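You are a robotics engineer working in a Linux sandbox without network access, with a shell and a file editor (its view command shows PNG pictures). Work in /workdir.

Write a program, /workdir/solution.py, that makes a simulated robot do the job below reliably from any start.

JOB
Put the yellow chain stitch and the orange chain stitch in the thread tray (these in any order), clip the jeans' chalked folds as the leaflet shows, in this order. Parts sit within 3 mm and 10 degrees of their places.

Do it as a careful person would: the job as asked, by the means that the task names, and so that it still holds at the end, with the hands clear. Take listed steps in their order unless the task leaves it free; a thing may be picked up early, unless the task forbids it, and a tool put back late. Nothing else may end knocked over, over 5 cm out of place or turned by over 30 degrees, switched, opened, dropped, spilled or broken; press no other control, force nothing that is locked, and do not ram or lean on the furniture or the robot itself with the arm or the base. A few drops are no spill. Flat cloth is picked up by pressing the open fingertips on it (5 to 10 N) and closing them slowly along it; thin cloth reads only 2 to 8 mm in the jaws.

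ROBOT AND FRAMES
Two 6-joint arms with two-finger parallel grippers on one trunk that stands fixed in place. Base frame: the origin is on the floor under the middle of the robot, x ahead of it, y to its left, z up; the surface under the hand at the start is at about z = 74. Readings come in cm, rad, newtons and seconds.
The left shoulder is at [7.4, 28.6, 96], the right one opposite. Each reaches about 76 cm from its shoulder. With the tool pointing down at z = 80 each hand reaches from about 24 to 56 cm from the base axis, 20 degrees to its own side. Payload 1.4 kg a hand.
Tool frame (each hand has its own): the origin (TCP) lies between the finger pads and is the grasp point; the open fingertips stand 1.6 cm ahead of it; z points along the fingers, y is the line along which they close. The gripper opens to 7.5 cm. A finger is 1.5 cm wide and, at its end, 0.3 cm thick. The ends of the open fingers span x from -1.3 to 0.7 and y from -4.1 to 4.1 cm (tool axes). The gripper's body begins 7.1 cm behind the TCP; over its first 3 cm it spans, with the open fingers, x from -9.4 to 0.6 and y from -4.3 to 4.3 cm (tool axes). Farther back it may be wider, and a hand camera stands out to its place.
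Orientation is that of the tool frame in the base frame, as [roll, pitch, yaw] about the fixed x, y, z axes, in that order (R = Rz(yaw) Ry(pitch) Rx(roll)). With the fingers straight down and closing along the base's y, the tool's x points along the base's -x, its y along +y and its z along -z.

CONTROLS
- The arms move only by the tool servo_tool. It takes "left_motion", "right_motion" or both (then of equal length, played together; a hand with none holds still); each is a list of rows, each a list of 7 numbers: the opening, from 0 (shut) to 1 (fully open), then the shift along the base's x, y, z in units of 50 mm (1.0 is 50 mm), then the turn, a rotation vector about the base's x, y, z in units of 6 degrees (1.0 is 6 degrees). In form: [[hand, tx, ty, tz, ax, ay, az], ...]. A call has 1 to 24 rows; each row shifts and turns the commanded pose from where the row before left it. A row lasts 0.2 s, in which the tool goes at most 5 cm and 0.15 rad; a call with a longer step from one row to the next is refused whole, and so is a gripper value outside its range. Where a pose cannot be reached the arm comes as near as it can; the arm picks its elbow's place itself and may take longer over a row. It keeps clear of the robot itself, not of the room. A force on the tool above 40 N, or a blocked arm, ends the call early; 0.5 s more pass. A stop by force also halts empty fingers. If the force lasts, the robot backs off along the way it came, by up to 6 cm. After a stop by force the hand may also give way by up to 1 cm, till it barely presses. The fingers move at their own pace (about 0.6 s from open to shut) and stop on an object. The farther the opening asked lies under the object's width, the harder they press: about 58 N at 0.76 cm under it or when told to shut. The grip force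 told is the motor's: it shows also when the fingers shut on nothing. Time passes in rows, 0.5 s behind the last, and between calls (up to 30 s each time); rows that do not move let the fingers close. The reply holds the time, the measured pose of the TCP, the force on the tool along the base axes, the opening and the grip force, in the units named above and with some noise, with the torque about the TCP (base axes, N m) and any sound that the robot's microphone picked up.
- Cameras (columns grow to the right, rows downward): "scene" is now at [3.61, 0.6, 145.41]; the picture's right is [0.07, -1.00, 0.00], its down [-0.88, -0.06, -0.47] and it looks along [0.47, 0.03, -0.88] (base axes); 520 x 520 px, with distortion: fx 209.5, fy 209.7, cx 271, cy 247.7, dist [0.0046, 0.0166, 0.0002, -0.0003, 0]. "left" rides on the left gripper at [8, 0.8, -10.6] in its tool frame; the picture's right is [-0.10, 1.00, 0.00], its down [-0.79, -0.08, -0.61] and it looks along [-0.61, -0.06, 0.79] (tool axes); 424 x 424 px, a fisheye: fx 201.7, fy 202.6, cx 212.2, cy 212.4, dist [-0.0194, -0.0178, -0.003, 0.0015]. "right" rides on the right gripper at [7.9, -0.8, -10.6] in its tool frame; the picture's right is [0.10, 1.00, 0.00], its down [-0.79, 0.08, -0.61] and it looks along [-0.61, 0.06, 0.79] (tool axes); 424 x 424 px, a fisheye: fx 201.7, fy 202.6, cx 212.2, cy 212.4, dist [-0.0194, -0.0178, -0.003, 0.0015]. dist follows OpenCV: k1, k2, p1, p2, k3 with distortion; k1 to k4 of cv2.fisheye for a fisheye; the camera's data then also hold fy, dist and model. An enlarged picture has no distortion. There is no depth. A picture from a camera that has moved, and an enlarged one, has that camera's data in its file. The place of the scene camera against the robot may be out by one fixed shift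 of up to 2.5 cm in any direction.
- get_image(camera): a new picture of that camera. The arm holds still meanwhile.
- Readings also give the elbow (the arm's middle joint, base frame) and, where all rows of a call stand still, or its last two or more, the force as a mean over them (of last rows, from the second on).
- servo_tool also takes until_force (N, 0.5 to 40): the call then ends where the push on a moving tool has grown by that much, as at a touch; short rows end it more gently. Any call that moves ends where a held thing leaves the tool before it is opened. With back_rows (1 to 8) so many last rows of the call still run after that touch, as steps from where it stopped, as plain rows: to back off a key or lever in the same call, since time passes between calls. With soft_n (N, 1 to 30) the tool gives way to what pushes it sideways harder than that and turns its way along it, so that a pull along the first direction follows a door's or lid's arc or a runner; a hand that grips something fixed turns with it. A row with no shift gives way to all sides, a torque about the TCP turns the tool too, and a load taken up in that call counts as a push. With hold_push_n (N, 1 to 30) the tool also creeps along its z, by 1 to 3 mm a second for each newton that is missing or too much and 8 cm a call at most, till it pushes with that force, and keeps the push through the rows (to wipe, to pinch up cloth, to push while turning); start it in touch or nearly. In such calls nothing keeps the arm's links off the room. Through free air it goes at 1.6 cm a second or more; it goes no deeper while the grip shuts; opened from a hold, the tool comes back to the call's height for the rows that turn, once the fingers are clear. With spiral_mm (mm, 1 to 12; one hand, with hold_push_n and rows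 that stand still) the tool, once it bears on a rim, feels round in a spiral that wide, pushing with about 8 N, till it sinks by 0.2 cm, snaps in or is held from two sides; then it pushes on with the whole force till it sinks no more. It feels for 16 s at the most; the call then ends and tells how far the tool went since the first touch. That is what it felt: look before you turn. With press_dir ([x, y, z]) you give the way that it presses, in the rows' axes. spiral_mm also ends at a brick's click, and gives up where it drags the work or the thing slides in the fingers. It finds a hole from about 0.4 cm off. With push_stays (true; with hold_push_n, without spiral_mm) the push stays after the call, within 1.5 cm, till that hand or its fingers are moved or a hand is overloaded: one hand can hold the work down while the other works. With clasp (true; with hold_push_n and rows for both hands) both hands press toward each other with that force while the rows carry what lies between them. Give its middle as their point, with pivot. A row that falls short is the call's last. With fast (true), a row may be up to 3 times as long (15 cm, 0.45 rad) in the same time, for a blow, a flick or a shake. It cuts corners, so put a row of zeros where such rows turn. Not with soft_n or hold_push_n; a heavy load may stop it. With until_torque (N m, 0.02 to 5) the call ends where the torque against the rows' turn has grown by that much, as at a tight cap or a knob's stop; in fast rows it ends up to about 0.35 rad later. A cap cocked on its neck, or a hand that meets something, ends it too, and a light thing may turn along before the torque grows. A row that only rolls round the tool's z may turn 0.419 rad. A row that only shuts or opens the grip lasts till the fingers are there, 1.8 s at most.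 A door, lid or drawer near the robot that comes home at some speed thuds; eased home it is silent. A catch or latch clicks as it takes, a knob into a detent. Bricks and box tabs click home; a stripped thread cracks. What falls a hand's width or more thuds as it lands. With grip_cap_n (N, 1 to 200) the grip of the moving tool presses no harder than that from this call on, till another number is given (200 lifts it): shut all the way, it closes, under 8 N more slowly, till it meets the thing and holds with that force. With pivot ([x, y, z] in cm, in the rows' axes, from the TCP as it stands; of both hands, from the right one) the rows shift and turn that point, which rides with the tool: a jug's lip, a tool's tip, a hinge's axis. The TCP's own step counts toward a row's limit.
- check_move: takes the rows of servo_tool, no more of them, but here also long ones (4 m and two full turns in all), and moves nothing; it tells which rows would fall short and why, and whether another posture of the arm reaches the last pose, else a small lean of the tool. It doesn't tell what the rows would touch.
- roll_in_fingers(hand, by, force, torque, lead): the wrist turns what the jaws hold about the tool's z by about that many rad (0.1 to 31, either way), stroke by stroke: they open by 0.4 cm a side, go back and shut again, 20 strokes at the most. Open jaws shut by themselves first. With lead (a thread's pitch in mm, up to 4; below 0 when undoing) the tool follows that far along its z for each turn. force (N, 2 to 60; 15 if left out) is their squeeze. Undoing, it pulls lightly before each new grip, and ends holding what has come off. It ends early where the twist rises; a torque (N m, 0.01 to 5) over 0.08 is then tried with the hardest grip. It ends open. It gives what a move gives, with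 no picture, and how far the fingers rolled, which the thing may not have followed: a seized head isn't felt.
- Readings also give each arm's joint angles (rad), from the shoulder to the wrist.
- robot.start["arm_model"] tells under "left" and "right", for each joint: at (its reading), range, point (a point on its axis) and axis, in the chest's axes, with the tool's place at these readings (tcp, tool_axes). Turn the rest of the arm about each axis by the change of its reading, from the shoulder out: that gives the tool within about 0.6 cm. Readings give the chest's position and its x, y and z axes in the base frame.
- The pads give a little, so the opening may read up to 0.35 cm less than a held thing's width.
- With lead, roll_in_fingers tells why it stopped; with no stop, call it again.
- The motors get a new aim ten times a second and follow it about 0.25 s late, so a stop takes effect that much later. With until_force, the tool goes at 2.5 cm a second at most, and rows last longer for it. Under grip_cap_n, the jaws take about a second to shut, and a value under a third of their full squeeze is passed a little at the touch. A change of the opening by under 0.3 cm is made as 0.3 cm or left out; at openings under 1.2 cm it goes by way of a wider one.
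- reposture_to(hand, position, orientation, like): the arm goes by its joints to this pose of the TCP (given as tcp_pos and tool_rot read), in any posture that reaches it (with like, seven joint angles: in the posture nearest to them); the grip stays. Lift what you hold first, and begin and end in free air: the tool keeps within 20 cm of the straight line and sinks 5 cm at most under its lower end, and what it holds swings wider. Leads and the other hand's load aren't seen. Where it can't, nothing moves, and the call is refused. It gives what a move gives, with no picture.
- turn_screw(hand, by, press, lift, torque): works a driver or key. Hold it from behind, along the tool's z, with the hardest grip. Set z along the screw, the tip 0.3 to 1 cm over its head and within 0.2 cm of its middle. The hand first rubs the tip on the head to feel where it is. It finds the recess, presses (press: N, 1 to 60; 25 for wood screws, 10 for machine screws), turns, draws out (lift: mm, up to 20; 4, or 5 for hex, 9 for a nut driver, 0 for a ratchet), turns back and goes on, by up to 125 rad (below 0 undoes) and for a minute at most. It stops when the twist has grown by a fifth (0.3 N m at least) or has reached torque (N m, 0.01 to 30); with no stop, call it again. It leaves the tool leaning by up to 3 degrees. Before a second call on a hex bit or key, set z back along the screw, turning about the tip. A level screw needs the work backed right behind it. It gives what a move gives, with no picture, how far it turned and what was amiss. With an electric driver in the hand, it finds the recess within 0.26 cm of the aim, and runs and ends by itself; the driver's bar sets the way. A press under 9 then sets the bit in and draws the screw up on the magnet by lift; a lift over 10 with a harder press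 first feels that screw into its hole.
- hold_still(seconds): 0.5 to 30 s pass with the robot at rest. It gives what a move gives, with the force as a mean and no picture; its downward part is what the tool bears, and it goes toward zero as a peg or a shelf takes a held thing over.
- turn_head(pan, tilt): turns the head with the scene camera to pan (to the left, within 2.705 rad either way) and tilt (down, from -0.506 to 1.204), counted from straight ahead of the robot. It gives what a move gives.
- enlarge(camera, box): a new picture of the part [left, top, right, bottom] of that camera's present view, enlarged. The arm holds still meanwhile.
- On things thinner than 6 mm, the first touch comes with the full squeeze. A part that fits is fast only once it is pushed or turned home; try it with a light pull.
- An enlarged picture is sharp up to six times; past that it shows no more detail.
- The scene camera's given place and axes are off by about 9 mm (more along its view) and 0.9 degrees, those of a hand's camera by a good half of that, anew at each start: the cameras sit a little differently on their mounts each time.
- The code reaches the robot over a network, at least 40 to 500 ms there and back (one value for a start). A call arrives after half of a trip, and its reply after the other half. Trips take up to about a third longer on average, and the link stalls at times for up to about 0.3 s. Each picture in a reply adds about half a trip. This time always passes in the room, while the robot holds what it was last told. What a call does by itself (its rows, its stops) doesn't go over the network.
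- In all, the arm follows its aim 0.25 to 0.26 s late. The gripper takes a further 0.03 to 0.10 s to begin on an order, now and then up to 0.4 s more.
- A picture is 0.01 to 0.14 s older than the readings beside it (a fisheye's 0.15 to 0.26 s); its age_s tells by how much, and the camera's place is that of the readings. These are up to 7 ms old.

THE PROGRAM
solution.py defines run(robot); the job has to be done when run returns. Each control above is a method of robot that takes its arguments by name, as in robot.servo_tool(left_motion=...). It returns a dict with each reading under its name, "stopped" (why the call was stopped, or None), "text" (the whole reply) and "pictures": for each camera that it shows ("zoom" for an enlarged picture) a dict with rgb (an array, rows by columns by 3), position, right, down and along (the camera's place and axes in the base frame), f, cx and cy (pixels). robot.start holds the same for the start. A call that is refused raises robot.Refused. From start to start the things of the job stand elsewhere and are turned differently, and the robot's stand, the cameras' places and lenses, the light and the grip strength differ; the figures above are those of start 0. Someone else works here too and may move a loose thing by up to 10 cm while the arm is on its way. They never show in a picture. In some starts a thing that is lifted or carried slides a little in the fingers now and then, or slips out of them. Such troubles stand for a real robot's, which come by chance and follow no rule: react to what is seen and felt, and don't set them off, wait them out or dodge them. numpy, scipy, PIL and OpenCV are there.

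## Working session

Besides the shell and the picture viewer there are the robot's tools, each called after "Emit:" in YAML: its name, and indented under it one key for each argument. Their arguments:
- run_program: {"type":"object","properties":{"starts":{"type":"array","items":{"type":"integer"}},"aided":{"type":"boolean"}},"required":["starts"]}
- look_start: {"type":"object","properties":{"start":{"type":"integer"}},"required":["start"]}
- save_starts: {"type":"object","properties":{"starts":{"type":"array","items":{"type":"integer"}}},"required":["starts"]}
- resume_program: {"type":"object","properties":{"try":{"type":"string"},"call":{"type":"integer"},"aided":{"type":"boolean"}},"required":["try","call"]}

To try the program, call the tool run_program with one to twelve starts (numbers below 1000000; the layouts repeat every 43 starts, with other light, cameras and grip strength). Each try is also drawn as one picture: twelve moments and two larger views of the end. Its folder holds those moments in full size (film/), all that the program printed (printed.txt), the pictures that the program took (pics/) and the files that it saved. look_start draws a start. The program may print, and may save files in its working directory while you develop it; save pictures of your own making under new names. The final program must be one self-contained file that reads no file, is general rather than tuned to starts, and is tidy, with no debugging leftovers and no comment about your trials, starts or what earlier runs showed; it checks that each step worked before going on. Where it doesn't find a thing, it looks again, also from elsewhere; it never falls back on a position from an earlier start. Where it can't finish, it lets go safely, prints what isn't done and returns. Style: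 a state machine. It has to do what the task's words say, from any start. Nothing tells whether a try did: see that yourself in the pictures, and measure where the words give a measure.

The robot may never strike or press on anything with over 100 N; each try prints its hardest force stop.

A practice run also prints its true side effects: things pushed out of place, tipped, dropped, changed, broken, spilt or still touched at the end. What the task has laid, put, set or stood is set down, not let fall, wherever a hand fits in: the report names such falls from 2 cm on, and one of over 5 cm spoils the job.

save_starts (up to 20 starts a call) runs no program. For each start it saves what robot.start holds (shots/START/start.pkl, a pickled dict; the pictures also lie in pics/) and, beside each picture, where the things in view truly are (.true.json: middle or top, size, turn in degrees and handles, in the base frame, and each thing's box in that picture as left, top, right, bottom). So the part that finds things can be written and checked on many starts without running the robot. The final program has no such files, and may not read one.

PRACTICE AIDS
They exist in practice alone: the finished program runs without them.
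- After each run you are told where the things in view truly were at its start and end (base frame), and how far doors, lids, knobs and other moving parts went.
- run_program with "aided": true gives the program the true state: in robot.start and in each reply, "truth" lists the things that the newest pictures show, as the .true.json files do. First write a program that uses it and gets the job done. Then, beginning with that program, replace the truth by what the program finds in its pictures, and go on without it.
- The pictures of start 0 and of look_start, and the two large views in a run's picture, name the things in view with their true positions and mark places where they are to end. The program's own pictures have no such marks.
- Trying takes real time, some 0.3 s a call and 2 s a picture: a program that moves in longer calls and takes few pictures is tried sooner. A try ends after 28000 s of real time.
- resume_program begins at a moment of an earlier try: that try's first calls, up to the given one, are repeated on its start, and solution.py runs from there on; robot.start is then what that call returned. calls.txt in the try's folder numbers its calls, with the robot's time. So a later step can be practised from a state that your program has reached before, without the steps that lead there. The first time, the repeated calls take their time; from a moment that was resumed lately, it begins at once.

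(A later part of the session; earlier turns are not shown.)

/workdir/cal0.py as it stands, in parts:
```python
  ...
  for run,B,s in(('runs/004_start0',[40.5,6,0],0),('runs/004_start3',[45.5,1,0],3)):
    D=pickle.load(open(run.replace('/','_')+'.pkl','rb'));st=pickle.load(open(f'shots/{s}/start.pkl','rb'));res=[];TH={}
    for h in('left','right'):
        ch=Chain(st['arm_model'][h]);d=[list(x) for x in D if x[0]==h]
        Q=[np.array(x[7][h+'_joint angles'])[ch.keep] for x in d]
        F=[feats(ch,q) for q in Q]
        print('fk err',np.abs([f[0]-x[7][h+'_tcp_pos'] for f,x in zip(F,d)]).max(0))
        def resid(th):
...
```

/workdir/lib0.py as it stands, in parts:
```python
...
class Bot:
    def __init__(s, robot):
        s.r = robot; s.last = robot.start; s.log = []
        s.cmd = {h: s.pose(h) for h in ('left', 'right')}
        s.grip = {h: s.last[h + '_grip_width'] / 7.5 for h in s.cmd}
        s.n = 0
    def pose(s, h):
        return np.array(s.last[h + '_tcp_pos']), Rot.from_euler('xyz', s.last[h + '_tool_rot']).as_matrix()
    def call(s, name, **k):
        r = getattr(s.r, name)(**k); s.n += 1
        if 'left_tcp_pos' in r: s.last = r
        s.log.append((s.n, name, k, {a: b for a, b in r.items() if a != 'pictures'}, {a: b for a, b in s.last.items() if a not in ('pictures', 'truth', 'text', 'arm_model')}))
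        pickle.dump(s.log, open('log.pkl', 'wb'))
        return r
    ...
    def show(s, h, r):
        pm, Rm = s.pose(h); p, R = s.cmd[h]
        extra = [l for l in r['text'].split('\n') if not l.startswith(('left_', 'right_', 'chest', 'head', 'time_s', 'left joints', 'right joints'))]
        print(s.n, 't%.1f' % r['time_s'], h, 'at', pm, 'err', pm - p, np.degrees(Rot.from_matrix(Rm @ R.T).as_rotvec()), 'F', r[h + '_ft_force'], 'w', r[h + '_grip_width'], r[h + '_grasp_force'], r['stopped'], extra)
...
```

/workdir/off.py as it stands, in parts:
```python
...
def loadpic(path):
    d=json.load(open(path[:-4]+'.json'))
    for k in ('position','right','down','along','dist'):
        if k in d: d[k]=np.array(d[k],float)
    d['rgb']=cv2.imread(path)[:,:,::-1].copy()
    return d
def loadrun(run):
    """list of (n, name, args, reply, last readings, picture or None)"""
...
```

```bash
cd /workdir; cat > src/a_geometry.py <<'E'
"""Pull two chain stitches out of a pair of jeans, lay them in the tray, then clip the chalked folds.

Lengths are in cm. Poses are 4x4 matrices in the board frame: x and y count from the middle of
the board (+y towards the tray), z from the floor. The board's printed grid and the jeans' marks
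locate every picture, and these located pictures calibrate the arms as the job goes on.
"""
import itertools
from collections import namedtuple

import cv2
import numpy as np
from scipy.ndimage import gaussian_filter1d
from scipy.optimize import least_squares
from scipy.spatial.transform import Rotation

# ---------------------------------------------------------------- shapes of the things

TABLE_Z, MAT_Z, JEANS_Z = 74.0, 74.9, 77.7
MAT_HALF = (16.5, 36.5)
GRID_PITCH = (1.946, 1.974)
RACKS = ((12.0, -25.0), (9.0, -32.0))             # half length along x, y
RACK_TOP = 76.1
TRAY_Y, TRAY_HALF, TRAY_FLOOR, TRAY_RIM = 30.0, (13.1, 6.0), 75.3, 77.1
JEANS_HALF_OUTLINE = ((0, -9.3), (2.5, -18), (15, -18), (15.3, -4), (15, 3), (13.5, 11), (13.4, 15))
JEANS_OUTLINE = JEANS_HALF_OUTLINE + tuple((-x, y) for x, y in JEANS_HALF_OUTLINE[:0:-1])
FOLDS = ((0.0, -8.0, 14.3, 79.6), (7.8, 4.0, 14.3, 78.9), (-7.8, 4.0, 14.3, 78.9))   # x, y from, y to, top
SEAM_X, SEAM_ENDS = 1.1, (-8.3, 10.65)
THREAD_LENGTH = 26.0
CLIP_SIZE = {'red': np.array([1.5, 1.1, 4.6]), 'green': np.array([1.3, 1.1, 3.6])}   # along slot, across, up
MARKS = {'red': [(0.0, 12.0 - 4.21 * k) for k in range(5)],
         'green': [(x, y) for x in (7.8, -7.8) for y in (12.2, 7.3)]}

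FINGER_PROFILE = ((1.6, 0.25), (-0.4, 0.65), (-2.4, 1.4), (-5.4, 2.9), (-7.1, 2.9))   # tool z, thickness
FINGER_FRONT = 0.65                               # tool x of the fingers' edge that faces the camera
FULL_OPENING = 7.5
UP = np.array([0.0, 0.0, 1.0])


# ---------------------------------------------------------------- poses

def turn(vector):
    """Rotation matrices for rotation vectors of any batch shape."""
    vector = np.asarray(vector, float)
    return Rotation.from_rotvec(vector.reshape(-1, 3).copy()).as_matrix().reshape(vector.shape + (3,))


def rigid(rotation=np.eye(3), position=(0, 0, 0)):
    position = np.asarray(position, float)
    pose = np.zeros(np.broadcast_shapes(rotation.shape[:-2], position.shape[:-1]) + (4, 4))
    pose[..., :3, :3], pose[..., :3, 3], pose[..., 3, 3] = rotation, position, 1
    return pose


def planar(x, y, yaw=0.0, z=0.0):
    return rigid(turn(UP * yaw), (x, y, z))


def inverse(pose):
    return np.linalg.inv(pose)


def apply(pose, points):
    """Points (n, 3) carried by poses (..., 4, 4)."""
    return np.asarray(points, float) @ pose[..., :3, :3].swapaxes(-1, -2) + pose[..., None, :3, 3]


def nudge(pose, step):
    """The pose shifted by step[:3] and turned about its own origin by step[3:]."""
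    step = np.asarray(step, float)
    return rigid(turn(step[..., 3:]) @ pose[..., :3, :3], pose[..., :3, 3] + step[..., :3])


def gap(goal, pose):
    """The step that nudges pose onto goal."""
    rotation = goal[..., :3, :3] @ pose[..., :3, :3].swapaxes(-1, -2)
    vector = Rotation.from_matrix(rotation.reshape(-1, 3, 3)).as_rotvec().reshape(rotation.shape[:-1])
    return np.concatenate([goal[..., :3, 3] - pose[..., :3, 3], vector], -1)


def raised(pose, height):
    return rigid(position=np.multiply.outer(height, UP)) @ pose


def pointing(heading, tilt):
    """Tool rotation whose fingers lean from straight down by tilt towards heading (degrees)."""
    return (turn(np.multiply.outer(np.radians(heading), UP))
            @ turn(np.multiply.outer(np.radians(tilt), (0, -1, 0))) @ np.diag([-1.0, 1, -1]))


def dot(a, b):
    return (a * b).sum(-1)


def length(vector):
    return np.linalg.norm(vector, axis=-1)


def lattice(*axes):
    return np.stack(np.meshgrid(*axes, indexing='ij'), -1).reshape(-1, len(axes)).astype(float)


def corners(half):
    return lattice(*[(-h, h) for h in half])


def hand_parts(opening):
    """Point clouds (tool frame) of the hand's convex parts that the hand's camera can see."""
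    depths, thickness = np.array(FINGER_PROFILE[::-1]).T
    parts = []
    for side in (-1, 1):
        for levels in ((1.6, 1.0, 0.3, -0.4), (-0.4, -1.4, -2.4), (-2.4, -3.9, -5.4, -7.1)):
            parts.append(np.array([
                (x, side * (opening / 2 + y), z) for z in levels
                for x in np.linspace(FINGER_FRONT, z - 1.85, 2 + int((1.6 - z) * 0.7))
                for y in (0, np.interp(z, depths, thickness))]))
    parts.append(lattice(np.linspace(-9.4, 0.6, 6), np.linspace(-4.5, 4.5, 7), (-7.1, -10.1)))
    parts.append(lattice((-8.5, -4.4, -0.3), (-4, 0, 4), (-10.1, -15, -20, -25)))
    return parts

E
cat > src/b_view.py <<'E'

# ---------------------------------------------------------------- pictures and where they were taken

class View:
    """A picture with its lens and the camera's pose."""

    def __init__(self, picture, pose):
        self.picture, self.pose = picture, pose
        self.rgb = picture['rgb'].astype(np.float32)
        self.log = np.log(cv2.GaussianBlur(self.rgb, (0, 0), 0.7) + 10)
        self.fisheye = picture.get('model') == 'fisheye'
        self.clear = np.ones(self.rgb.shape[:2], np.float32)        # 1 where the picture shows the room
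        if self.fisheye:
            rows, columns = np.indices(self.clear.shape)
            self.clear[np.hypot(columns - picture['cx'], rows - picture['cy']) > len(rows) / 2 - 6] = 0

    def project(self, points, pose=None):
        x, y, z = np.moveaxis(apply(inverse(self.pose if pose is None else pose), points), -1, 0)
        lens = self.picture
        if self.fisheye:
            radius = np.hypot(x, y) + 1e-9
            angle = np.arctan2(radius, z)
            bend = np.polyval([*lens['dist'][::-1], 1], np.minimum(angle, 1.2) ** 2)
            scale = angle * bend / radius
        else:
            scale = 1 / np.maximum(z, 0.1)
        return np.stack([lens['f'] * x * scale + lens['cx'], lens.get('fy', lens['f']) * y * scale + lens['cy']], -1)

    def pixels_per_cm(self, point):
        offset = apply(inverse(self.pose), [point])[0]
        return self.picture['f'] / (length(offset) if self.fisheye else max(offset[2], 1))

    def paint(self, image, points, value, pose=None):
        """Fill the outline of a convex body."""
        pixels = np.clip(self.project(points, pose), -2000, 2000)
        cv2.fillConvexPoly(image, cv2.convexHull(np.round(pixels * 8).astype(np.int32)), value, shift=3)

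    def hide_hand(self, opening, eye):
        for part in hand_parts(opening):
            self.paint(self.clear, part, 0, eye)
        self.clear = cv2.erode(self.clear, np.ones((5, 5)), borderValue=0)

    def shows(self, points, pose=None):
        return sample(self.clear, self.project(points, pose)) > 0.99


def sample(image, pixels):
    """Image values at pixels (..., 2); zero outside the image."""
    count = pixels.size // 2
    flat = np.zeros((count // 1024 + 1, 1024, 2), np.float32)
    flat.reshape(-1, 2)[:count] = np.clip(pixels, -1e4, 1e4).reshape(-1, 2)
    values = cv2.remap(image, flat, None, cv2.INTER_LINEAR).reshape((-1,) + image.shape[2:])
    return values[:count].reshape(pixels.shape[:-1] + image.shape[2:])


def reported_pose(picture):
    axes = np.array([picture['right'], picture['down'], picture['along']], float).T
    return rigid(Rotation.from_matrix(axes).as_matrix(), picture['position'])


def along(segments, z, spacing):
    """Points on level segments, and the normals to their right."""
    points, normals = [], []
    for a, b in np.array(segments, float):
        count = max(1, round(length(b - a) / spacing))
        points += [(*(a + (b - a) * (k + 0.5) / count), z) for k in range(count)]
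        normals += [np.array([b[1] - a[1], a[0] - b[0], 0]) / length(b - a)] * count
    return np.array(points), np.array(normals)


def ring(polygon):
    return list(zip(polygon, polygon[1:] + polygon[:1]))


def rectangle(half_x, half_y, x=0.0, y=0.0):
    return [(x + half_x, y - half_y), (x + half_x, y + half_y), (x - half_x, y + half_y), (x - half_x, y - half_y)]


BRIGHT, RED, BLUE = np.full(3, 1 / 3), np.array([1.0, 0, 0]), np.array([-0.5, -0.5, 1])

# Outlines for a rough search: points, normals, and the colour that grows along the normals.
OUTLINES = ((*along(ring(rectangle(*MAT_HALF)), MAT_Z, 2.5), BRIGHT * 2),
            (*along(ring(JEANS_OUTLINE), MAT_Z + 1.4, 2.5), BLUE * -6),
            (*along(ring(rectangle(*TRAY_HALF, y=TRAY_Y))[2:], TRAY_RIM - 1, 2.5), BRIGHT * -2))

# Lines for the exact fit: a step grows along the normal, a ridge is a bright line; width in cm.
Lines = namedtuple('Lines', 'points normals colour is_ridge width contrast on_jeans')
RIM = Lines(*along(ring(rectangle(*MAT_HALF)), MAT_Z, 0.5), RED, False, 0.03, 0.04, False)
GRID = Lines(*along([((k * GRID_PITCH[0], -35.5), (k * GRID_PITCH[0], 35.5)) for k in range(-8, 9)]
                    + [((-15.5, k * GRID_PITCH[1]), (15.5, k * GRID_PITCH[1])) for k in range(-18, 19)], MAT_Z, 0.5),
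             BRIGHT, True, 0.05, 0.008, False)
WAISTBAND = Lines(*along([((a, 11.25), (b, 11.25)) for a, b in ((-12, -9), (-6.8, -2), (2, 6.8), (9, 12))],
                         JEANS_Z, 0.15), BRIGHT, False, 0.2, 0.04, True)
CHALK = Lines(*along([((a, y), (a + 1.2, y)) for a in (-3, 1.8) for y in (12.0, 3.5, -0.5)], JEANS_Z, 0.1),
              BRIGHT, True, 0.35, 0.03, True)
SEAMS = Lines(*along([((1.37, -8), (1.37, 10.4)), ((-1.37, 10.4), (-1.37, -8))], JEANS_Z, 0.25),
              BRIGHT, False, 0.1, 0.02, True)


def search_outlines(view, poses_for, spread):
    """Cross-entropy search for the parameters whose camera pose best fits the outlines.

    Returns them with the mean contrast across the outlines that are in sight (1 at best).
    """
    def contrast(poses):
        total, seen = 0, 0
        for (points, normals, colour), image in zip(OUTLINES, images):
            for reach in (0.7, 1.5, 3.0):
                inner, outer = (sample(image, view.project(points + normals * d, poses)) for d in (-reach, reach))
                valid = inner[..., 1] * outer[..., 1] > 0.99
                total = total + (np.tanh(outer[..., 0] - inner[..., 0]) * valid).sum(-1)
                seen = seen + valid.sum(-1)
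        return total, seen

    images = [np.dstack([view.log @ colour, view.clear]).astype(np.float32) for _, _, colour in OUTLINES]
    random = np.random.default_rng(0)
    mean, covariance = np.zeros(len(spread)), np.diag(np.square(spread))
    for count in [1500] + [400] * 11:
        trials = random.multivariate_normal(mean, covariance, count)
        score = contrast(poses_for(trials))[0] - 2 * length(trials / spread) ** 2
        best = trials[np.argsort(score)[-30:]]
        mean, covariance = best.mean(0), 0.3 * covariance + np.cov(best.T)
    total, seen = contrast(poses_for(mean))
    return mean, total / max(seen, 60)


def unobstructed(view, lines, jeans):
    """Which points of the lines the camera should see."""
    points = apply(jeans, lines.points) if lines.on_jeans else lines.points
    visible, camera = view.shows(points), view.pose[:3, 3]
    if lines is SEAMS:
        visible &= dot(camera - points, lines.normals) > -0.1 * (camera[2] - JEANS_Z)
    if not lines.on_jeans:
        for share in (0.1, 0.6):
            ray = points + (camera - points) * share * (JEANS_Z - MAT_Z) / (camera[2] - MAT_Z)
            visible &= (np.abs(apply(inverse(jeans), ray)[:, :2] - (0, -1.5)) > (15.3, 16.6)).any(1)
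            visible &= (np.abs(ray[:, :2] - (0, TRAY_Y)) > TRAY_HALF).any(1)
    return visible


def find_lines(view, lines, jeans, reach):
    """Look across each visible line point, reach samples to both sides, for the line itself.

    Returns the points, the pixels where they were found, the pixel normals per unit of noise, the
    weights, and the number of points that were looked for.
    """
    visible = unobstructed(view, lines, jeans)
    frame = jeans if lines.on_jeans else np.eye(4)
    own, normals = lines.points[visible], lines.normals[visible]
    pixels = view.project(apply(frame, own))
    tangent = view.project(apply(frame, own + 0.01 * np.cross(UP, normals))) - pixels
    tangent /= length(tangent)[:, None] + 1e-12
    across = tangent[:, ::-1] * (-1, 1)
    scale = dot(view.project(apply(frame, own + 0.01 * normals)) - pixels, across) * 100
    across *= (np.sign(scale) * np.maximum(0.5, np.abs(scale) * lines.width / 3))[:, None]
    offsets = np.arange(-reach - 10, reach + 11)
    tracks = pixels[:, None] + offsets[:, None] * across[:, None]
    colours = sum(sample(view.rgb, tracks + k * tangent[:, None]) for k in range(-2, 3)) / 5 + 8
    profile = colours @ lines.colour
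    profile /= profile.mean(1, keepdims=True)
    if lines.is_ridge:
        response = gaussian_filter1d(profile, 1.5, 1) - gaussian_filter1d(profile, 5, 1)
    else:
        response = gaussian_filter1d(profile, 2, 1, order=1)
    peak = response[:, 10:-10].argmax(1) + 10
    before, top, after = (response[np.arange(len(own)), peak + k] for k in (-1, 0, 1))
    found = (top > lines.contrast) & (top >= before) & (top >= after) & (np.abs(scale) > 2)
    found &= (sample(view.clear, tracks[:, [5, -6]]) > 0.99).all(1)
    if lines is GRID and found.any():
        tint = colours.mean(1) / colours.mean((1, 2))[:, None]
        found &= (length(tint - np.median(tint, 0)) < 0.08) & (np.ptp(profile, axis=1) < 0.5)
    shift = offsets[peak] + 0.5 * (before - after) / np.minimum(before - 2 * top + after, -1e-9)
    pixels = pixels + shift[:, None] * across
    return (own[found], pixels[found], (across / dot(across, across)[:, None])[found],
            np.minimum(top / (3 * lines.contrast), 1)[found], len(own))


Fix = namedtuple('Fix', 'pose jeans information good')


def fit_lines(views, prior, jeans, jeans_spread):
    """Refine the common camera pose of the views, and the jeans' place, on the lines they show.

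    prior is the standard deviation of the present pose; jeans is (x, y, yaw).
    """
    def misfit(sightings, step):
        pose, frame = nudge(start, step[:6]), planar(*(jeans + step[6:]))
        return np.concatenate([
            dot(view.project(apply(frame, points) if lines.on_jeans else points, pose) - pixels, normals)
            for view, lines, points, pixels, normals, _, _ in sightings])

    start, step = views[0].pose, np.zeros(9)
    stiffness = np.diag(np.r_[prior, jeans_spread] ** -2.0)
    everything = (RIM, GRID, WAISTBAND, CHALK, SEAMS)
    for chosen, kinds, reach, noise in ((views[:1], (RIM, WAISTBAND), 20, 8), (views[:1], everything, 9, 4),
                                        (views, everything, 7, 2), (views, everything, 4, 1.2)):
        sightings = [(view, lines, *find_lines(view, lines, planar(*(jeans + step[6:])), reach))
                     for view in chosen for lines in kinds]
        weights = np.concatenate([s[5] for s in sightings]) / 8
        for _ in range(5):
            errors = misfit(sightings, step)
            slopes = np.stack([misfit(sightings, step + 1e-4 * e) - errors for e in np.eye(9)], 1) * 1e4
            weighted = slopes.T * weights / (noise * (1 + (errors / noise) ** 2)) ** 2
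            information = weighted @ slopes
            step = step - np.linalg.solve(information + stiffness, weighted @ errors + stiffness @ step)
        for view in views:
            view.pose = nudge(start, step[:6])

    hits = np.split(np.abs(errors) < 1.5, np.cumsum([len(s[2]) for s in sightings])[:-1])
    rim_hits = sum(h.sum() for h, s in zip(hits, sightings) if s[1] is RIM)
    rim_sought = sum(s[6] for s in sightings if s[1] is RIM)
    good = sum(map(np.sum, hits)) > max(60, 0.5 * len(errors)) and rim_hits >= 0.35 * rim_sought - 10
    camera_only = information[:6, :6] - information[:6, 6:] @ np.linalg.solve(
        (information + stiffness)[6:, 6:], information[6:, :6])
    return Fix(views[0].pose, jeans + step[6:], camera_only, good)


def find_fingertips(view, eye, opening):
    """The middle between the open fingertips in the camera's frame, from an enlarged picture."""
    grey = cv2.GaussianBlur(view.rgb, (0, 0), 1).mean(2)
    tips = np.array([(FINGER_FRONT, side * (opening + FINGER_PROFILE[0][1]) / 2, FINGER_PROFILE[0][0])
                     for side in (-1, 1)])
    scale = view.picture['f'] / length(tips[0] - eye[:3, 3])
    rays = []
    for column, row in view.project(tips, eye).astype(int):
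        top, left = max(0, row - int(1.5 * scale)), max(0, column - int(2 * scale))
        window = grey[top:row + int(2.5 * scale), left:column + int(2 * scale)]
        dark, light = np.percentile(window[-len(window) // 5:], 10), np.median(window[:len(window) // 2])
        _, labels, stats, _ = cv2.connectedComponentsWithStats((window < (dark + light) / 2).astype(np.uint8))
        if light < 1.6 * dark + 10 or len(stats) < 2:
            return None
        rows, columns = np.nonzero(labels == 1 + stats[1:, cv2.CC_STAT_AREA].argmax())
        end = rows < rows.min() + 0.15 * scale
        if rows.min() == 0 or np.ptp(columns[end]) > 0.6 * scale:
            return None
        lens = view.picture
        rays.append(np.array([left + columns[end].mean() - lens['cx'], top + rows.min() - 0.5 - lens['cy'], lens['f']]))
    span = (tips[1] - tips[0]) @ eye[:3, :3]
    near, far = np.linalg.lstsq(np.stack([-rays[0], rays[1]], 1), span, rcond=None)[0]
    return (near * rays[0] + far * rays[1]) / 2

E
cat > src/c_arm.py <<'E'

# ---------------------------------------------------------------- an arm and its calibration

class Kinematics:
    """Closed-form joint angles, axes and room to spare for tool poses as the motors read them."""

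    def __init__(self, model, chest):
        moving = [k for k, axis in enumerate(model['axis']) if length(axis) > 0.5]
        points = np.array(model['point'])[moving] + chest
        tool = rigid(np.array(model['tool_axes']).T, np.add(model['tcp'], chest))
        wrist = points[5] + tool[:3, 2] * dot(points[4] - points[5], tool[:3, 2])
        self.base = np.array([*points[0, :2], points[1, 2]])
        self.offset = length(points[1] - self.base)
        self.links = length(np.diff([*points[1:4], wrist], axis=0))
        self.wrist = apply(inverse(tool), [wrist])
        ranges = np.array(model['range'])[moving]
        self.limits = ranges - ranges.mean(1, keepdims=True)
        self.limits[1:4] = (ranges + (self.solve(tool)[0] - np.array(model['at'])[moving])[:, None])[1:4]

    def solve(self, tool):
        """Joint angles, points on the joints' axes, the axes, and how far the arm is from straight."""
        upper, fore, hand = self.links
        wrist, x, z = apply(tool, self.wrist)[..., 0, :], tool[..., :3, 0], tool[..., :3, 2]
        outward = (wrist - self.base) * (1, 1, 0)
        outward /= length(outward)[..., None]
        sideways = np.cross(UP, outward)

        def direction(angle):
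            return np.sin(angle)[..., None] * outward + np.cos(angle)[..., None] * UP

        pitch = np.arctan2(dot(z, outward), z[..., 2]) % (2 * np.pi)
        swivel = np.cross(direction(pitch), sideways)
        shoulder, carpus = self.base + self.offset * outward, wrist - hand * direction(pitch)
        span = length(carpus - shoulder)
        bend = np.arccos(np.clip((span ** 2 - upper ** 2 - fore ** 2) / (2 * upper * fore), -1, 1))
        lean = (np.arctan2(dot(carpus - shoulder, outward), (carpus - shoulder)[..., 2])
                - np.arctan2(fore * np.sin(bend), upper + fore * np.cos(bend)))
        angles = np.stack([np.arctan2(outward[..., 1], outward[..., 0]), lean, bend, pitch - lean - bend,
                           np.arcsin(np.clip(dot(z, sideways), -1, 1)),
                           np.arctan2(dot(np.cross(-swivel, x), z), dot(-swivel, x))], -1)
        points = np.broadcast_arrays(self.base, shoulder, shoulder + upper * direction(lean), carpus, wrist, wrist)
        axes = np.broadcast_arrays(UP, sideways, sideways, sideways, swivel, z)
        return angles, np.stack(points, -2), np.stack(axes, -2), upper + fore - span

    def slack(self, tool):
        """Distance to the nearest limit of reach, roughly in cm; negative where out of reach."""
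        angles, _, _, stretch = self.solve(tool)
        room = np.minimum(angles - self.limits[:, 0], self.limits[:, 1] - angles).min(-1)
        return np.minimum(stretch - 0.3, 15 * room - 0.3)

    @staticmethod
    def swing(tool, points, axes, change):
        """The tool's pose once the joints have turned by change."""
        rotations = turn(axes * change[..., None])
        joints = rigid(rotations, points - (rotations @ points[..., None])[..., 0])
        for k in range(5, -1, -1):
            tool = joints[..., k, :, :] @ tool
        return tool


class Calibration:
    """Maps the poses that the motors read to true poses in the board frame.

    The unknowns are the joints' offsets, their sag per cm of the hand's lever, the stand of the arm
    and the seat of the camera. What they leave unexplained in the last picture is applied near it.
    """
    SPREAD = np.repeat([0.05, 0.0006, 2.5, 0.5, 0.004, 0.015, 0.6, 0.01], [6, 6, 2, 1, 2, 1, 3, 3])
    PLAY = np.repeat([0.1, 0.004], 3)             # scatter of a single pose about the model
    TIPS = [(FINGER_FRONT, 0, FINGER_PROFILE[0][0])]

    def __init__(self, kinematics, nominal_eye):
        self.kinematics, self.nominal_eye = kinematics, nominal_eye
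        self.tips = []
        self.reset(np.eye(4))

    def reset(self, board):
        self.stand = inverse(board) @ rigid(position=self.kinematics.base)
        self.values, self.covariance = np.zeros(24), np.eye(24)
        self.sightings, self.last, self.rest = [], np.eye(4), np.zeros(6)

    def eye(self, values=None):
        return nudge(self.nominal_eye, (self.values if values is None else values)[18:])

    def model(self, read, values):
        _, points, axes, _ = self.kinematics.solve(read)
        lever = dot(np.cross(UP, apply(read, [(-3.5, 0, -11)]) - points), axes)
        tool = self.kinematics.swing(read, points, axes, values[:6] + values[6:12] * lever)
        return nudge(self.stand, values[12:18]) @ rigid(position=-self.kinematics.base) @ tool

    def true(self, read):
        distance = length(gap(read, self.last) / np.repeat([12, 0.5], 3))
        return nudge(self.model(read, self.values), np.multiply.outer(np.exp(-distance ** 2), self.rest))

    def read(self, true):
        to_base = rigid(position=self.kinematics.base) @ inverse(self.stand)
        read = to_base @ true
        for _ in range(4):
            read = nudge(read, gap(to_base @ true, to_base @ self.true(read)))
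        return read

    def uncertainty(self, read):
        """Standard deviation of the camera's pose that the model gives for this reading."""
        poses = np.array([self.model(read, values) @ self.eye(values)
                          for values in self.values + 1e-3 * np.eye(25, 24) * self.SPREAD])
        slopes = gap(poses[:24], poses[24]).T * 1e3
        return np.hypot(np.sqrt(np.diag(slopes @ self.covariance @ slopes.T)), 1.5 * self.PLAY)

    def learn(self, read, fix):
        covariance = np.linalg.inv(fix.information + np.diag((100 * self.PLAY) ** -2)) + np.diag(self.PLAY ** 2)
        self.sightings.append((read, fix.pose, np.linalg.inv(np.linalg.cholesky(covariance))))
        reads, cameras, whitening = map(np.array, zip(*self.sightings))

        def misfit(scaled):
            values = scaled * self.SPREAD
            errors = (whitening @ gap(cameras, self.model(reads, values) @ self.eye(values))[..., None])[..., 0]
            errors /= (1 + dot(errors, errors)[:, None] / 16) ** 0.25
            tips = (apply(inverse(self.eye(values)), self.TIPS)[0] - np.median(self.tips, 0)) / 0.02 if self.tips else []
            return np.r_[errors.ravel(), tips, scaled]

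        result = least_squares(misfit, self.values / self.SPREAD, max_nfev=8)
        self.values, self.covariance = result.x * self.SPREAD, np.linalg.inv(result.jac.T @ result.jac)
        self.last, self.rest = read, gap(fix.pose @ inverse(self.eye()), self.model(read, self.values))

E
cat > t1.py <<'E'
import sys,time,pickle
exec(open('src/a_geometry.py').read()+open('src/b_view.py').read()+open('src/c_arm.py').read())
import off
np.set_printoptions(precision=2,suppress=True,linewidth=220)
def readpose(r,h): return rigid(Rotation.from_euler('xyz',r[h+'_tool_rot']).as_matrix(),r[h+'_tcp_pos'])
for s,B in((0,(40.5,6)),(3,(45.5,1))):
    st=pickle.load(open(f'shots/{s}/start.pkl','rb'))
    L=[e for e in off.loadrun(f'runs/004_start{s}') if e[-1]]
    cal={}
    for h in('left','right'):
        k=Kinematics(st['arm_model'][h],st['chest position'])
        print(k.base,k.offset,k.links,k.wrist,k.limits.T,k.solve(readpose(st,h))[0],k.slack(readpose(st,h)))
        cal[h]=Calibration(k,inverse(readpose(st,h))@reported_pose(st['pictures'][h]));cal[h].reset(planar(B[0]+1.5,B[1]-2))
    for a,b in zip(L[:64:2],L[1:64:2]):
        t0=time.time();h=a[2]['camera'];c=cal[h];read=readpose(a[4],h);g=c.model(read,c.values)@c.eye()
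        V=[View(off.loadpic(e[-1]),g) for e in(a,b)]
        for v in V:v.hide_hand(a[4][h+'_grip_width'],c.eye())
        sd=c.uncertainty(read);q=''
        if sd[:3].max()+20*sd[3:].max()>.9:
            m,q=search_outlines(V[0],lambda d:nudge(g,d),sd*1.2);q='%.2f'%q
            for v in V:v.pose=nudge(g,m)
        c0=V[0].pose
        f=fit_lines(V,np.maximum(sd,0),np.zeros(3),np.array([.1,.1,.005]))
        if f.good:c.learn(read,f)
        D=np.r_[1,1,1,[57.3]*3]
        print(h[0],a[-1][-13:-9],'sd',(sd*D)[[0,3]],q,'pred',gap(f.pose,g)*D,'fine',length(gap(f.pose,c0)[:3]).round(2),'rest',c.rest*D,'jeans',f.jeans*[1,1,57.3],'sd',(np.sqrt(np.diag(np.linalg.inv(f.information+1e-3*np.eye(6))))*D)[[1,3]],f.good,'%.1fs'%(time.time()-t0))
    for h in cal: print(cal[h].values/cal[h].SPREAD)
E
python3 t1.py
```

```text
[ 6.01 30.01 95.99] 2.0011246837716037 [26.4  25.22  7.4 ] [[ -4.39   0.01 -16.63]] [[-2.8  -1.54 -0.2  -1.3  -1.54 -2.06]
 [ 2.8   2.06  2.81  1.78  1.54  2.06]] [-0.78  0.32  1.24  1.58  0.   -0.78] 2.6102992778416247
[  6.01 -29.99  95.99] 1.9961212388028935 [26.4  25.22  7.41] [[ -4.4    0.01 -16.62]] [[-2.8  -1.54 -0.21 -1.3  -1.54 -2.06]
 [ 2.8   2.06  2.81  1.78  1.54  2.06]] [0.29 0.25 1.33 1.56 0.01 0.3 ] 2.9592481548896217
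l /003 sd [2.93 3.05] 0.73 pred [ 1.24 -2.97  0.22  2.52 -1.18 -1.95] fine 1.86 rest [ 0.   -0.   -0.    0.03 -0.01  0.  ] jeans [-0.    0.05 -0.  ] sd [0.07 0.13] True 0.5s
l /007 sd [0.36 0.45]  pred [ 0.2   0.18  0.07  0.17 -0.06  0.06] fine 0.28 rest [ 0.03  0.05 -0.02  0.07 -0.03  0.03] jeans [ 0.    0.01 -0.01] sd [0.13 0.32] True 0.2s
l /010 sd [0.2  0.42]  pred [ 0.01  0.1  -0.01  0.14 -0.03  0.19] fine 0.1 rest [ 0.03  0.06 -0.02  0.08 -0.02  0.13] jeans [ 0.01 -0.   -0.01] sd [0.11 0.34] True 0.2s
l /014 sd [0.26 0.44]  pred [-0.01  0.06 -0.07  0.07 -0.06 -0.02] fine 0.09 rest [-0.01  0.04 -0.03  0.03 -0.07 -0.02] jeans [-0.02 -0.02  0.04] sd [0.07 0.21] True 0.2s
l /017 sd [0.26 0.44]  pred [-0.05  0.02 -0.09  0.18 -0.05 -0.02] fine 0.1 rest [-0.02  0.03 -0.03  0.07 -0.07 -0.02] jeans [ 0.01 -0.02 -0.01] sd [0.16 0.48] True 0.1s
l /021 sd [0.19 0.39]  pred [-0.03 -0.07  0.    0.21 -0.1  -0.03] fine 0.08 rest [-0.02 -0.01  0.02  0.17 -0.08 -0.03] jeans [0.   0.01 0.04] sd [0.11 0.39] True 0.2s
l /024 sd [0.17 0.37]  pred [-0.05  0.02  0.06 -0.07  0.05 -0.02] fine 0.08 rest [-0.06  0.    0.04 -0.06  0.06 -0.02] jeans [ 0.01 -0.01 -0.02] sd [0.06 0.19] True 0.2s
l /028 sd [0.17 0.39]  pred [ 0.07 -0.01 -0.01  0.06  0.01  0.03] fine 0.07 rest [ 0.05  0.   -0.01  0.04  0.01  0.03] jeans [-0.05  0.    0.05] sd [0.06 0.16] True 0.2s
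l /031 sd [0.17 0.37]  pred [ 0.04 -0.    0.14  0.07 -0.22  0.07] fine 0.14 rest [ 0.06  0.01  0.03  0.06 -0.14  0.06] jeans [-0.04  0.02 -0.04] sd [0.03 0.1 ] True 0.2s
l /035 sd [0.66 0.58]  pred [ 0.7  -0.46  0.05 -0.47 -0.07 -0.08] fine 0.84 rest [ 0.03 -0.02  0.05 -0.12 -0.06 -0.08] jeans [ 0.01 -0.03  0.04] sd [0.04 0.1 ] True 0.2s
l /038 sd [0.21 0.42]  pred [ 0.08  0.11  0.04 -0.03  0.17  0.15] fine 0.14 rest [ 0.03  0.08 -0.01 -0.03  0.1   0.13] jeans [-0.02 -0.04 -0.04] sd [0.07 0.13] True 0.2s
l /042 sd [0.18 0.4 ]  pred [ 0.02  0.    0.03  0.18  0.04 -0.16] fine 0.04 rest [ 0.01 -0.01  0.03  0.11  0.01 -0.15] jeans [ 0.02 -0.04 -0.03] sd [0.11 0.11] True 0.2s
l /045 sd [0.16 0.36]  pred [ 0.01 -0.04  0.01 -0.04 -0.15 -0.06] fine 0.04 rest [ 0.01 -0.04  0.03 -0.04 -0.12 -0.05] jeans [-0.03 -0.02  0.  ] sd [0.04 0.12] True 0.2s
l /049 sd [0.16 0.36]  pred [-0.04  0.03  0.01 -0.25 -0.07  0.07] fine 0.05 rest [-0.02 -0.01  0.04 -0.21 -0.06  0.07] jeans [-0.06 -0.   -0.08] sd [0.03 0.11] True 0.2s
l /052 sd [0.17 0.38]  pred [-0.04 -0.1   0.04 -0.09 -0.04 -0.17] fine 0.11 rest [-0.01 -0.09  0.03 -0.06 -0.04 -0.16] jeans [-0.01 -0.03 -0.  ] sd [0.13 0.45] True 0.2s
l /056 sd [0.18 0.4 ]  pred [ 0.07  0.15  0.01  0.01 -0.07  0.15] fine 0.17 rest [ 0.03  0.11  0.02 -0.01 -0.03  0.14] jeans [ 0.   -0.02 -0.02] sd [0.07 0.21] True 0.2s
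l /059 sd [0.17 0.37]  pred [-0.03 -0.06 -0.03 -0.23 -0.06 -0.07] fine 0.07 rest [-0.02 -0.08 -0.02 -0.2  -0.06 -0.06] jeans [-0.01 -0.    0.03] sd [0.1  0.29] True 0.2s
l /063 sd [0.18 0.36]  pred [-0.08 -0.01 -0.02  0.03 -0.17 -0.04] fine 0.09 rest [-0.03 -0.02 -0.01  0.02 -0.15 -0.04] jeans [-0.06 -0.03  0.04] sd [0.05 0.07] True 0.2s
r 068_ sd [2.81 3.14] 0.77 pred [ 2.43 -2.12 -0.45  0.16  3.38 -1.93] fine 0.54 rest [ 0.   -0.   -0.    0.01  0.02 -0.  ] jeans [-0.12 -0.07 -0.12] sd [0.05 0.1 ] True 0.5s
r 071_ sd [0.39 0.44]  pred [ 0.28 -0.26 -0.24  0.08 -0.   -0.13] fine 0.45 rest [ 0.04 -0.03 -0.04  0.06 -0.03 -0.07] jeans [-0.06 -0.02  0.  ] sd [0.04 0.11] True 0.2s
r 075_ sd [0.27 0.49]  pred [-0.03  0.1   0.07 -0.13  0.14  0.3 ] fine 0.12 rest [-0.01  0.09 -0.   -0.08  0.07  0.19] jeans [-0.01 -0.02 -0.02] sd [0.04 0.1 ] True 0.2s
r 078_ sd [0.2  0.45]  pred [ 0.08  0.05  0.03 -0.15  0.21  0.3 ] fine 0.1 rest [ 0.02  0.07 -0.01 -0.11  0.12  0.21] jeans [0. 0. 0.] sd [0.05 0.14] True 0.2s
r 082_ sd [0.56 0.65]  pred [-0.27 -0.18 -0.19  0.44 -0.65 -0.12] fine 0.37 rest [ 0.01 -0.02 -0.05  0.05 -0.08 -0.08] jeans [0. 0. 0.] sd [0.03 0.1 ] True 0.2s
r 086_ sd [0.24 0.45]  pred [-0.04  0.23  0.02  0.02  0.04  0.17] fine 0.24 rest [ 0.02  0.07  0.01 -0.02  0.02  0.13] jeans [0. 0. 0.] sd [0.05 0.14] True 0.2s
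r 089_ sd [0.2  0.45]  pred [ 0.03 -0.11 -0.07 -0.18  0.16 -0.2 ] fine 0.13 rest [-0.02 -0.05 -0.02 -0.07  0.06 -0.17] jeans [0. 0. 0.] sd [0.04 0.12] True 0.2s
r 092_ sd [0.17 0.4 ]  pred [ 0.04 -0.05  0.01  0.01  0.05 -0.11] fine 0.06 rest [ 0.01 -0.03  0.01  0.01  0.03 -0.1 ] jeans [0. 0. 0.] sd [0.04 0.12] True 0.2s
r 096_ sd [0.16 0.38]  pred [ 0.03 -0.01  0.04 -0.   -0.07 -0.18] fine 0.05 rest [ 0.01 -0.01  0.03 -0.01 -0.05 -0.15] jeans [0. 0. 0.] sd [0.04 0.12] True 0.2s
r 099_ sd [0.16 0.37]  pred [-0.07  0.19 -0.04  0.04  0.06  0.19] fine 0.2 rest [-0.05  0.11 -0.04  0.03  0.02  0.16] jeans [ 0.04 -0.02  0.01] sd [0.05 0.14] True 0.2s
r 103_ sd [0.16 0.37]  pred [ 0.06 -0.08 -0.01 -0.05  0.   -0.11] fine 0.1 rest [ 0.04 -0.05  0.   -0.04  0.02 -0.1 ] jeans [ 0.03 -0.04 -0.  ] sd [0.06 0.16] True 0.2s
r 106_ sd [0.16 0.36]  pred [ 0.03 -0.04 -0.06 -0.01 -0.01 -0.09] fine 0.08 rest [ 0.02 -0.02 -0.05 -0.01 -0.   -0.08] jeans [ 0.02 -0.03  0.01] sd [0.07 0.18] True 0.2s
r 109_ sd [0.16 0.36]  pred [ 0.    0.04 -0.01 -0.08 -0.12  0.04] fine 0.04 rest [ 0.02  0.02 -0.01 -0.07 -0.1   0.04] jeans [ 0.03 -0.03 -0.01] sd [0.07 0.19] True 0.2s
r 113_ sd [0.17 0.37]  pred [-0.04  0.08 -0.06 -0.05 -0.17  0.01] fine 0.11 rest [-0.01  0.06 -0.04 -0.05 -0.12  0.02] jeans [0.01 0.   0.01] sd [0.08 0.16] True 0.2s
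[-0.22 -0.35  0.25 -0.33  0.82  0.36 -0.    0.5   0.54  0.22  0.25  0.    0.65 -0.97 -0.09  0.47 -1.27 -0.07 -0.55 -0.87  0.25 -0.52  0.35  0.24]
[-0.19  0.05  0.16  0.83  0.58  0.43 -0.   -0.06  0.25  0.79  0.1   0.    1.13 -0.88 -0.45 -0.41 -0.16 -0.06 -0.44  0.3   1.02  0.95 -0.07  0.03]
[ 5.99 30.02 96.  ] 1.994091271732567 [26.4  25.23  7.4 ] [[ -4.4    0.   -16.63]] [[-2.8  -1.54 -0.21 -1.3  -1.54 -2.06]
 [ 2.8   2.06  2.81  1.78  1.54  2.06]] [-0.79  0.34  1.21  1.59  0.   -0.79] 2.5072793933231345
[  5.99 -29.98  96.  ] 2.001724256734678 [26.4  25.22  7.4 ] [[ -4.4    0.   -16.63]] [[-2.8  -1.54 -0.21 -1.3  -1.54 -2.06]
 [ 2.8   2.06  2.81  1.78  1.54  2.06]] [-0.76  0.06  1.43  1.64 -0.01 -0.76] 1.721826532072235
l /004 sd [2.86 3.19] 0.78 pred [-0.34 -1.74  0.5   0.38 -1.6   5.39] fine 0.74 rest [ 0.   -0.01 -0.    0.01 -0.    0.03] jeans [-0.    0.05  0.06] sd [0.07 0.14] True 0.5s
l /007 sd [0.34 0.45]  pred [-0.3   0.05 -0.04  0.23  0.1  -0.01] fine 0.31 rest [-0.04  0.04 -0.02  0.11  0.04 -0.  ] jeans [-0.    0.01  0.03] sd [0.07 0.19] True 0.2s
l /011 sd [0.2  0.41]  pred [-0.01  0.14  0.02  0.15  0.08  0.13] fine 0.14 rest [ 0.    0.09 -0.    0.08  0.05  0.08] jeans [ 0.    0.01 -0.03] sd [0.12 0.36] True 0.2s
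l /014 sd [0.27 0.42]  pred [-0.09  0.15 -0.08 -0.04 -0.02 -0.1 ] fine 0.19 rest [-0.03  0.1  -0.   -0.1  -0.05 -0.08] jeans [ 0.05 -0.02 -0.03] sd [0.13 0.39] True 0.2s
l /018 sd [0.28 0.42]  pred [-0.24  0.02 -0.11  0.25  0.24  0.02] fine 0.27 rest [-0.08 -0.03 -0.04  0.12  0.17  0.04] jeans [ 0.02 -0.   -0.09] sd [0.21 0.57] True 0.1s
l /021 sd [0.2 0.4]  pred [ 0.14  0.04  0.11 -0.09 -0.11  0.16] fine 0.18 rest [ 0.08  0.01  0.03 -0.04  0.08  0.1 ] jeans [-0.06 -0.   -0.12] sd [0.14 0.66] True 0.2s
l /025 sd [0.19 0.38]  pred [ 0.1  -0.1   0.15 -0.15 -0.1   0.02] fine 0.21 rest [ 0.04 -0.06  0.08 -0.12 -0.04  0.02] jeans [-0.01  0.01  0.04] sd [0.07 0.22] True 0.2s
l /028 sd [0.18 0.39]  pred [ 0.23 -0.    0.14 -0.4  -0.63  0.1 ] fine 0.27 rest [ 0.22 -0.01  0.1  -0.24 -0.38  0.1 ] jeans [-0.04  0.01  0.04] sd [0.06 0.19] True 0.2s
l /032 sd [0.18 0.38]  pred [-0.23  0.2  -0.16  0.24  0.06 -0.47] fine 0.35 rest [-0.2   0.11 -0.09  0.16 -0.01 -0.37] jeans [-0.04  0.02 -0.05] sd [0.04 0.14] True 0.2s
l /035 sd [0.68 0.61] 0.64 pred [ 0.17 -0.54  0.16 -1.25  0.11 -0.  ] fine 0.45 rest [ 0.01 -0.04  0.1  -0.26 -0.1  -0.02] jeans [-0.04 -0.04 -0.02] sd [0.04 0.12] True 0.5s
l /039 sd [0.22 0.43]  pred [-0.07  0.08  0.12 -0.15  0.04  0.03] fine 0.16 rest [-0.03  0.03  0.09 -0.09  0.    0.05] jeans [-0.06 -0.05  0.03] sd [0.06 0.14] True 0.2s
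l /043 sd [0.18 0.4 ]  pred [-0.04  0.09 -0.04  0.02  0.   -0.06] fine 0.1 rest [-0.02  0.05 -0.03  0.   -0.01 -0.06] jeans [ 0.01 -0.09 -0.12] sd [0.11 0.13] True 0.2s
l /046 sd [0.16 0.36]  pred [-0.07  0.07 -0.04 -0.21  0.06 -0.08] fine 0.11 rest [-0.07  0.02 -0.01 -0.18  0.04 -0.07] jeans [-0.06 -0.02  0.08] sd [0.05 0.16] True 0.2s
l /050 sd [0.17 0.36]  pred [-0.   -0.01  0.02 -0.43 -0.03 -0.1 ] fine 0.03 rest [-0.01 -0.08  0.07 -0.36 -0.03 -0.09] jeans [0.14 0.02 0.07] sd [0.03 0.1 ] True 0.2s
l /053 sd [0.18 0.38]  pred [-0.04 -0.19  0.09 -0.29 -0.29 -0.27] fine 0.22 rest [ 0.02 -0.2   0.08 -0.2  -0.23 -0.25] jeans [ 0.   -0.02  0.01] sd [0.13 0.44] True 0.2s
l /057 sd [0.18 0.4 ]  pred [-0.02  0.13 -0.05  0.16 -0.23  0.09] fine 0.14 rest [ 0.    0.1  -0.    0.1  -0.12  0.08] jeans [ 0.1  -0.02 -0.06] sd [0.07 0.2 ] True 0.2s
l /061 sd [0.17 0.37]  pred [ 0.05 -0.18  0.04 -0.46 -0.13 -0.06] fine 0.19 rest [ 0.04 -0.21  0.03 -0.4  -0.11 -0.06] jeans [-0.02  0.02  0.07] sd [0.13 0.35] True 0.2s
l /064 sd [0.18 0.36]  pred [ 0.03 -0.04 -0.1   0.22 -0.14 -0.02] fine 0.12 rest [ 0.03  0.02 -0.09  0.18 -0.12 -0.02] jeans [-0.09 -0.03  0.04] sd [0.05 0.07] True 0.2s
r 069_ sd [2.73 2.99] 0.72 pred [ 1.61 -2.88 -0.34  0.45 -0.99  3.74] fine 1.45 rest [ 0.   -0.   -0.    0.01 -0.    0.02] jeans [-0.11 -0.09 -0.09] sd [0.05 0.1 ] True 0.5s
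r 073_ sd [0.54 0.43]  pred [-0.08 -0.02 -0.03  0.13  0.02 -0.1 ] fine 0.09 rest [-0.    0.   -0.    0.07  0.   -0.05] jeans [-0.1  -0.   -0.05] sd [0.04 0.11] True 0.2s
r 076_ sd [0.27 0.49]  pred [-0.14  0.11  0.06 -0.19  0.19  0.15] fine 0.19 rest [-0.03  0.09 -0.   -0.1   0.08  0.11] jeans [ 0.   -0.03 -0.01] sd [0.04 0.09] True 0.2s
r 080_ sd [0.2  0.44]  pred [ 0.01  0.03 -0.02 -0.18  0.07  0.15] fine 0.04 rest [-0.    0.04 -0.01 -0.11  0.03  0.1 ] jeans [0. 0. 0.] sd [0.05 0.14] True 0.2s
r 083_ sd [0.56 0.67]  pred [ 0.08  0.11  0.03 -0.21  0.02 -0.15] fine 0.14 rest [ 0.01 -0.   -0.   -0.04 -0.   -0.11] jeans [0. 0. 0.] sd [0.04 0.11] True 0.2s
r 087_ sd [0.23 0.45]  pred [-0.11  0.22 -0.   -0.   -0.12  0.11] fine 0.25 rest [ 0.    0.07  0.01 -0.03 -0.05  0.09] jeans [0. 0. 0.] sd [0.06 0.16] True 0.2s
r 091_ sd [0.2  0.45]  pred [-0.03 -0.06 -0.04 -0.29 -0.27 -0.52] fine 0.07 rest [-0.05 -0.05  0.01 -0.14 -0.13 -0.45] jeans [0. 0. 0.] sd [0.05 0.13] True 0.2s
r 095_ sd [0.18 0.41]  pred [ 0.   -0.02 -0.06 -0.17  0.04 -0.02] fine 0.06 rest [-0.   -0.03 -0.02 -0.09  0.02 -0.01] jeans [0. 0. 0.] sd [0.05 0.14] True 0.2s
r 098_ sd [0.17 0.38]  pred [ 0.   -0.02 -0.02 -0.08 -0.03 -0.06] fine 0.03 rest [ 0.   -0.02 -0.01 -0.05 -0.02 -0.05] jeans [0. 0. 0.] sd [0.05 0.14] True 0.2s
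r 102_ sd [0.16 0.38]  pred [-0.03  0.08 -0.02 -0.05 -0.11  0.04] fine 0.09 rest [-0.    0.04 -0.02 -0.04 -0.07  0.03] jeans [ 0.04 -0.04  0.06] sd [0.06 0.16] True 0.2s
r 105_ sd [0.16 0.37]  pred [ 0.   -0.09 -0.05 -0.09 -0.07 -0.04] fine 0.1 rest [ 0.01 -0.07 -0.03 -0.07 -0.05 -0.03] jeans [ 0.07 -0.05  0.07] sd [0.07 0.17] True 0.2s
r 108_ sd [0.16 0.37]  pred [-0.01 -0.01 -0.03 -0.13 -0.13 -0.1 ] fine 0.03 rest [ 0.01 -0.03 -0.02 -0.1  -0.1  -0.08] jeans [-0.05 -0.04  0.02] sd [0.05 0.13] True 0.2s
r 112_ sd [0.16 0.36]  pred [-0.01  0.08 -0.01 -0.07 -0.11 -0.02] fine 0.08 rest [ 0.01  0.05 -0.01 -0.06 -0.09 -0.01] jeans [-0.07 -0.04 -0.  ] sd [0.05 0.13] True 0.2s
r 115_ sd [0.17 0.37]  pred [ 0.05  0.09 -0.09 -0.03 -0.25  0.1 ] fine 0.14 rest [ 0.07  0.08 -0.06 -0.04 -0.18  0.1 ] jeans [-0.11  0.   -0.09] sd [0.08 0.17] True 0.2s
[ 0.02 -0.15 -0.1  -0.56  0.08 -1.8  -0.    0.5   0.23  0.38  0.12  0.    0.29 -0.68 -0.26  0.59 -1.83  0.01  0.22 -0.56 -0.95  0.38  1.01 -0.24]
[-0.   -0.16  0.13 -0.45  0.02 -1.26  0.    0.1   0.29  0.69  0.28 -0.01  0.48 -0.7  -0.2  -0.26 -0.09 -0.   -0.29 -0.52  0.02 -0.73  0.09 -0.14]
```

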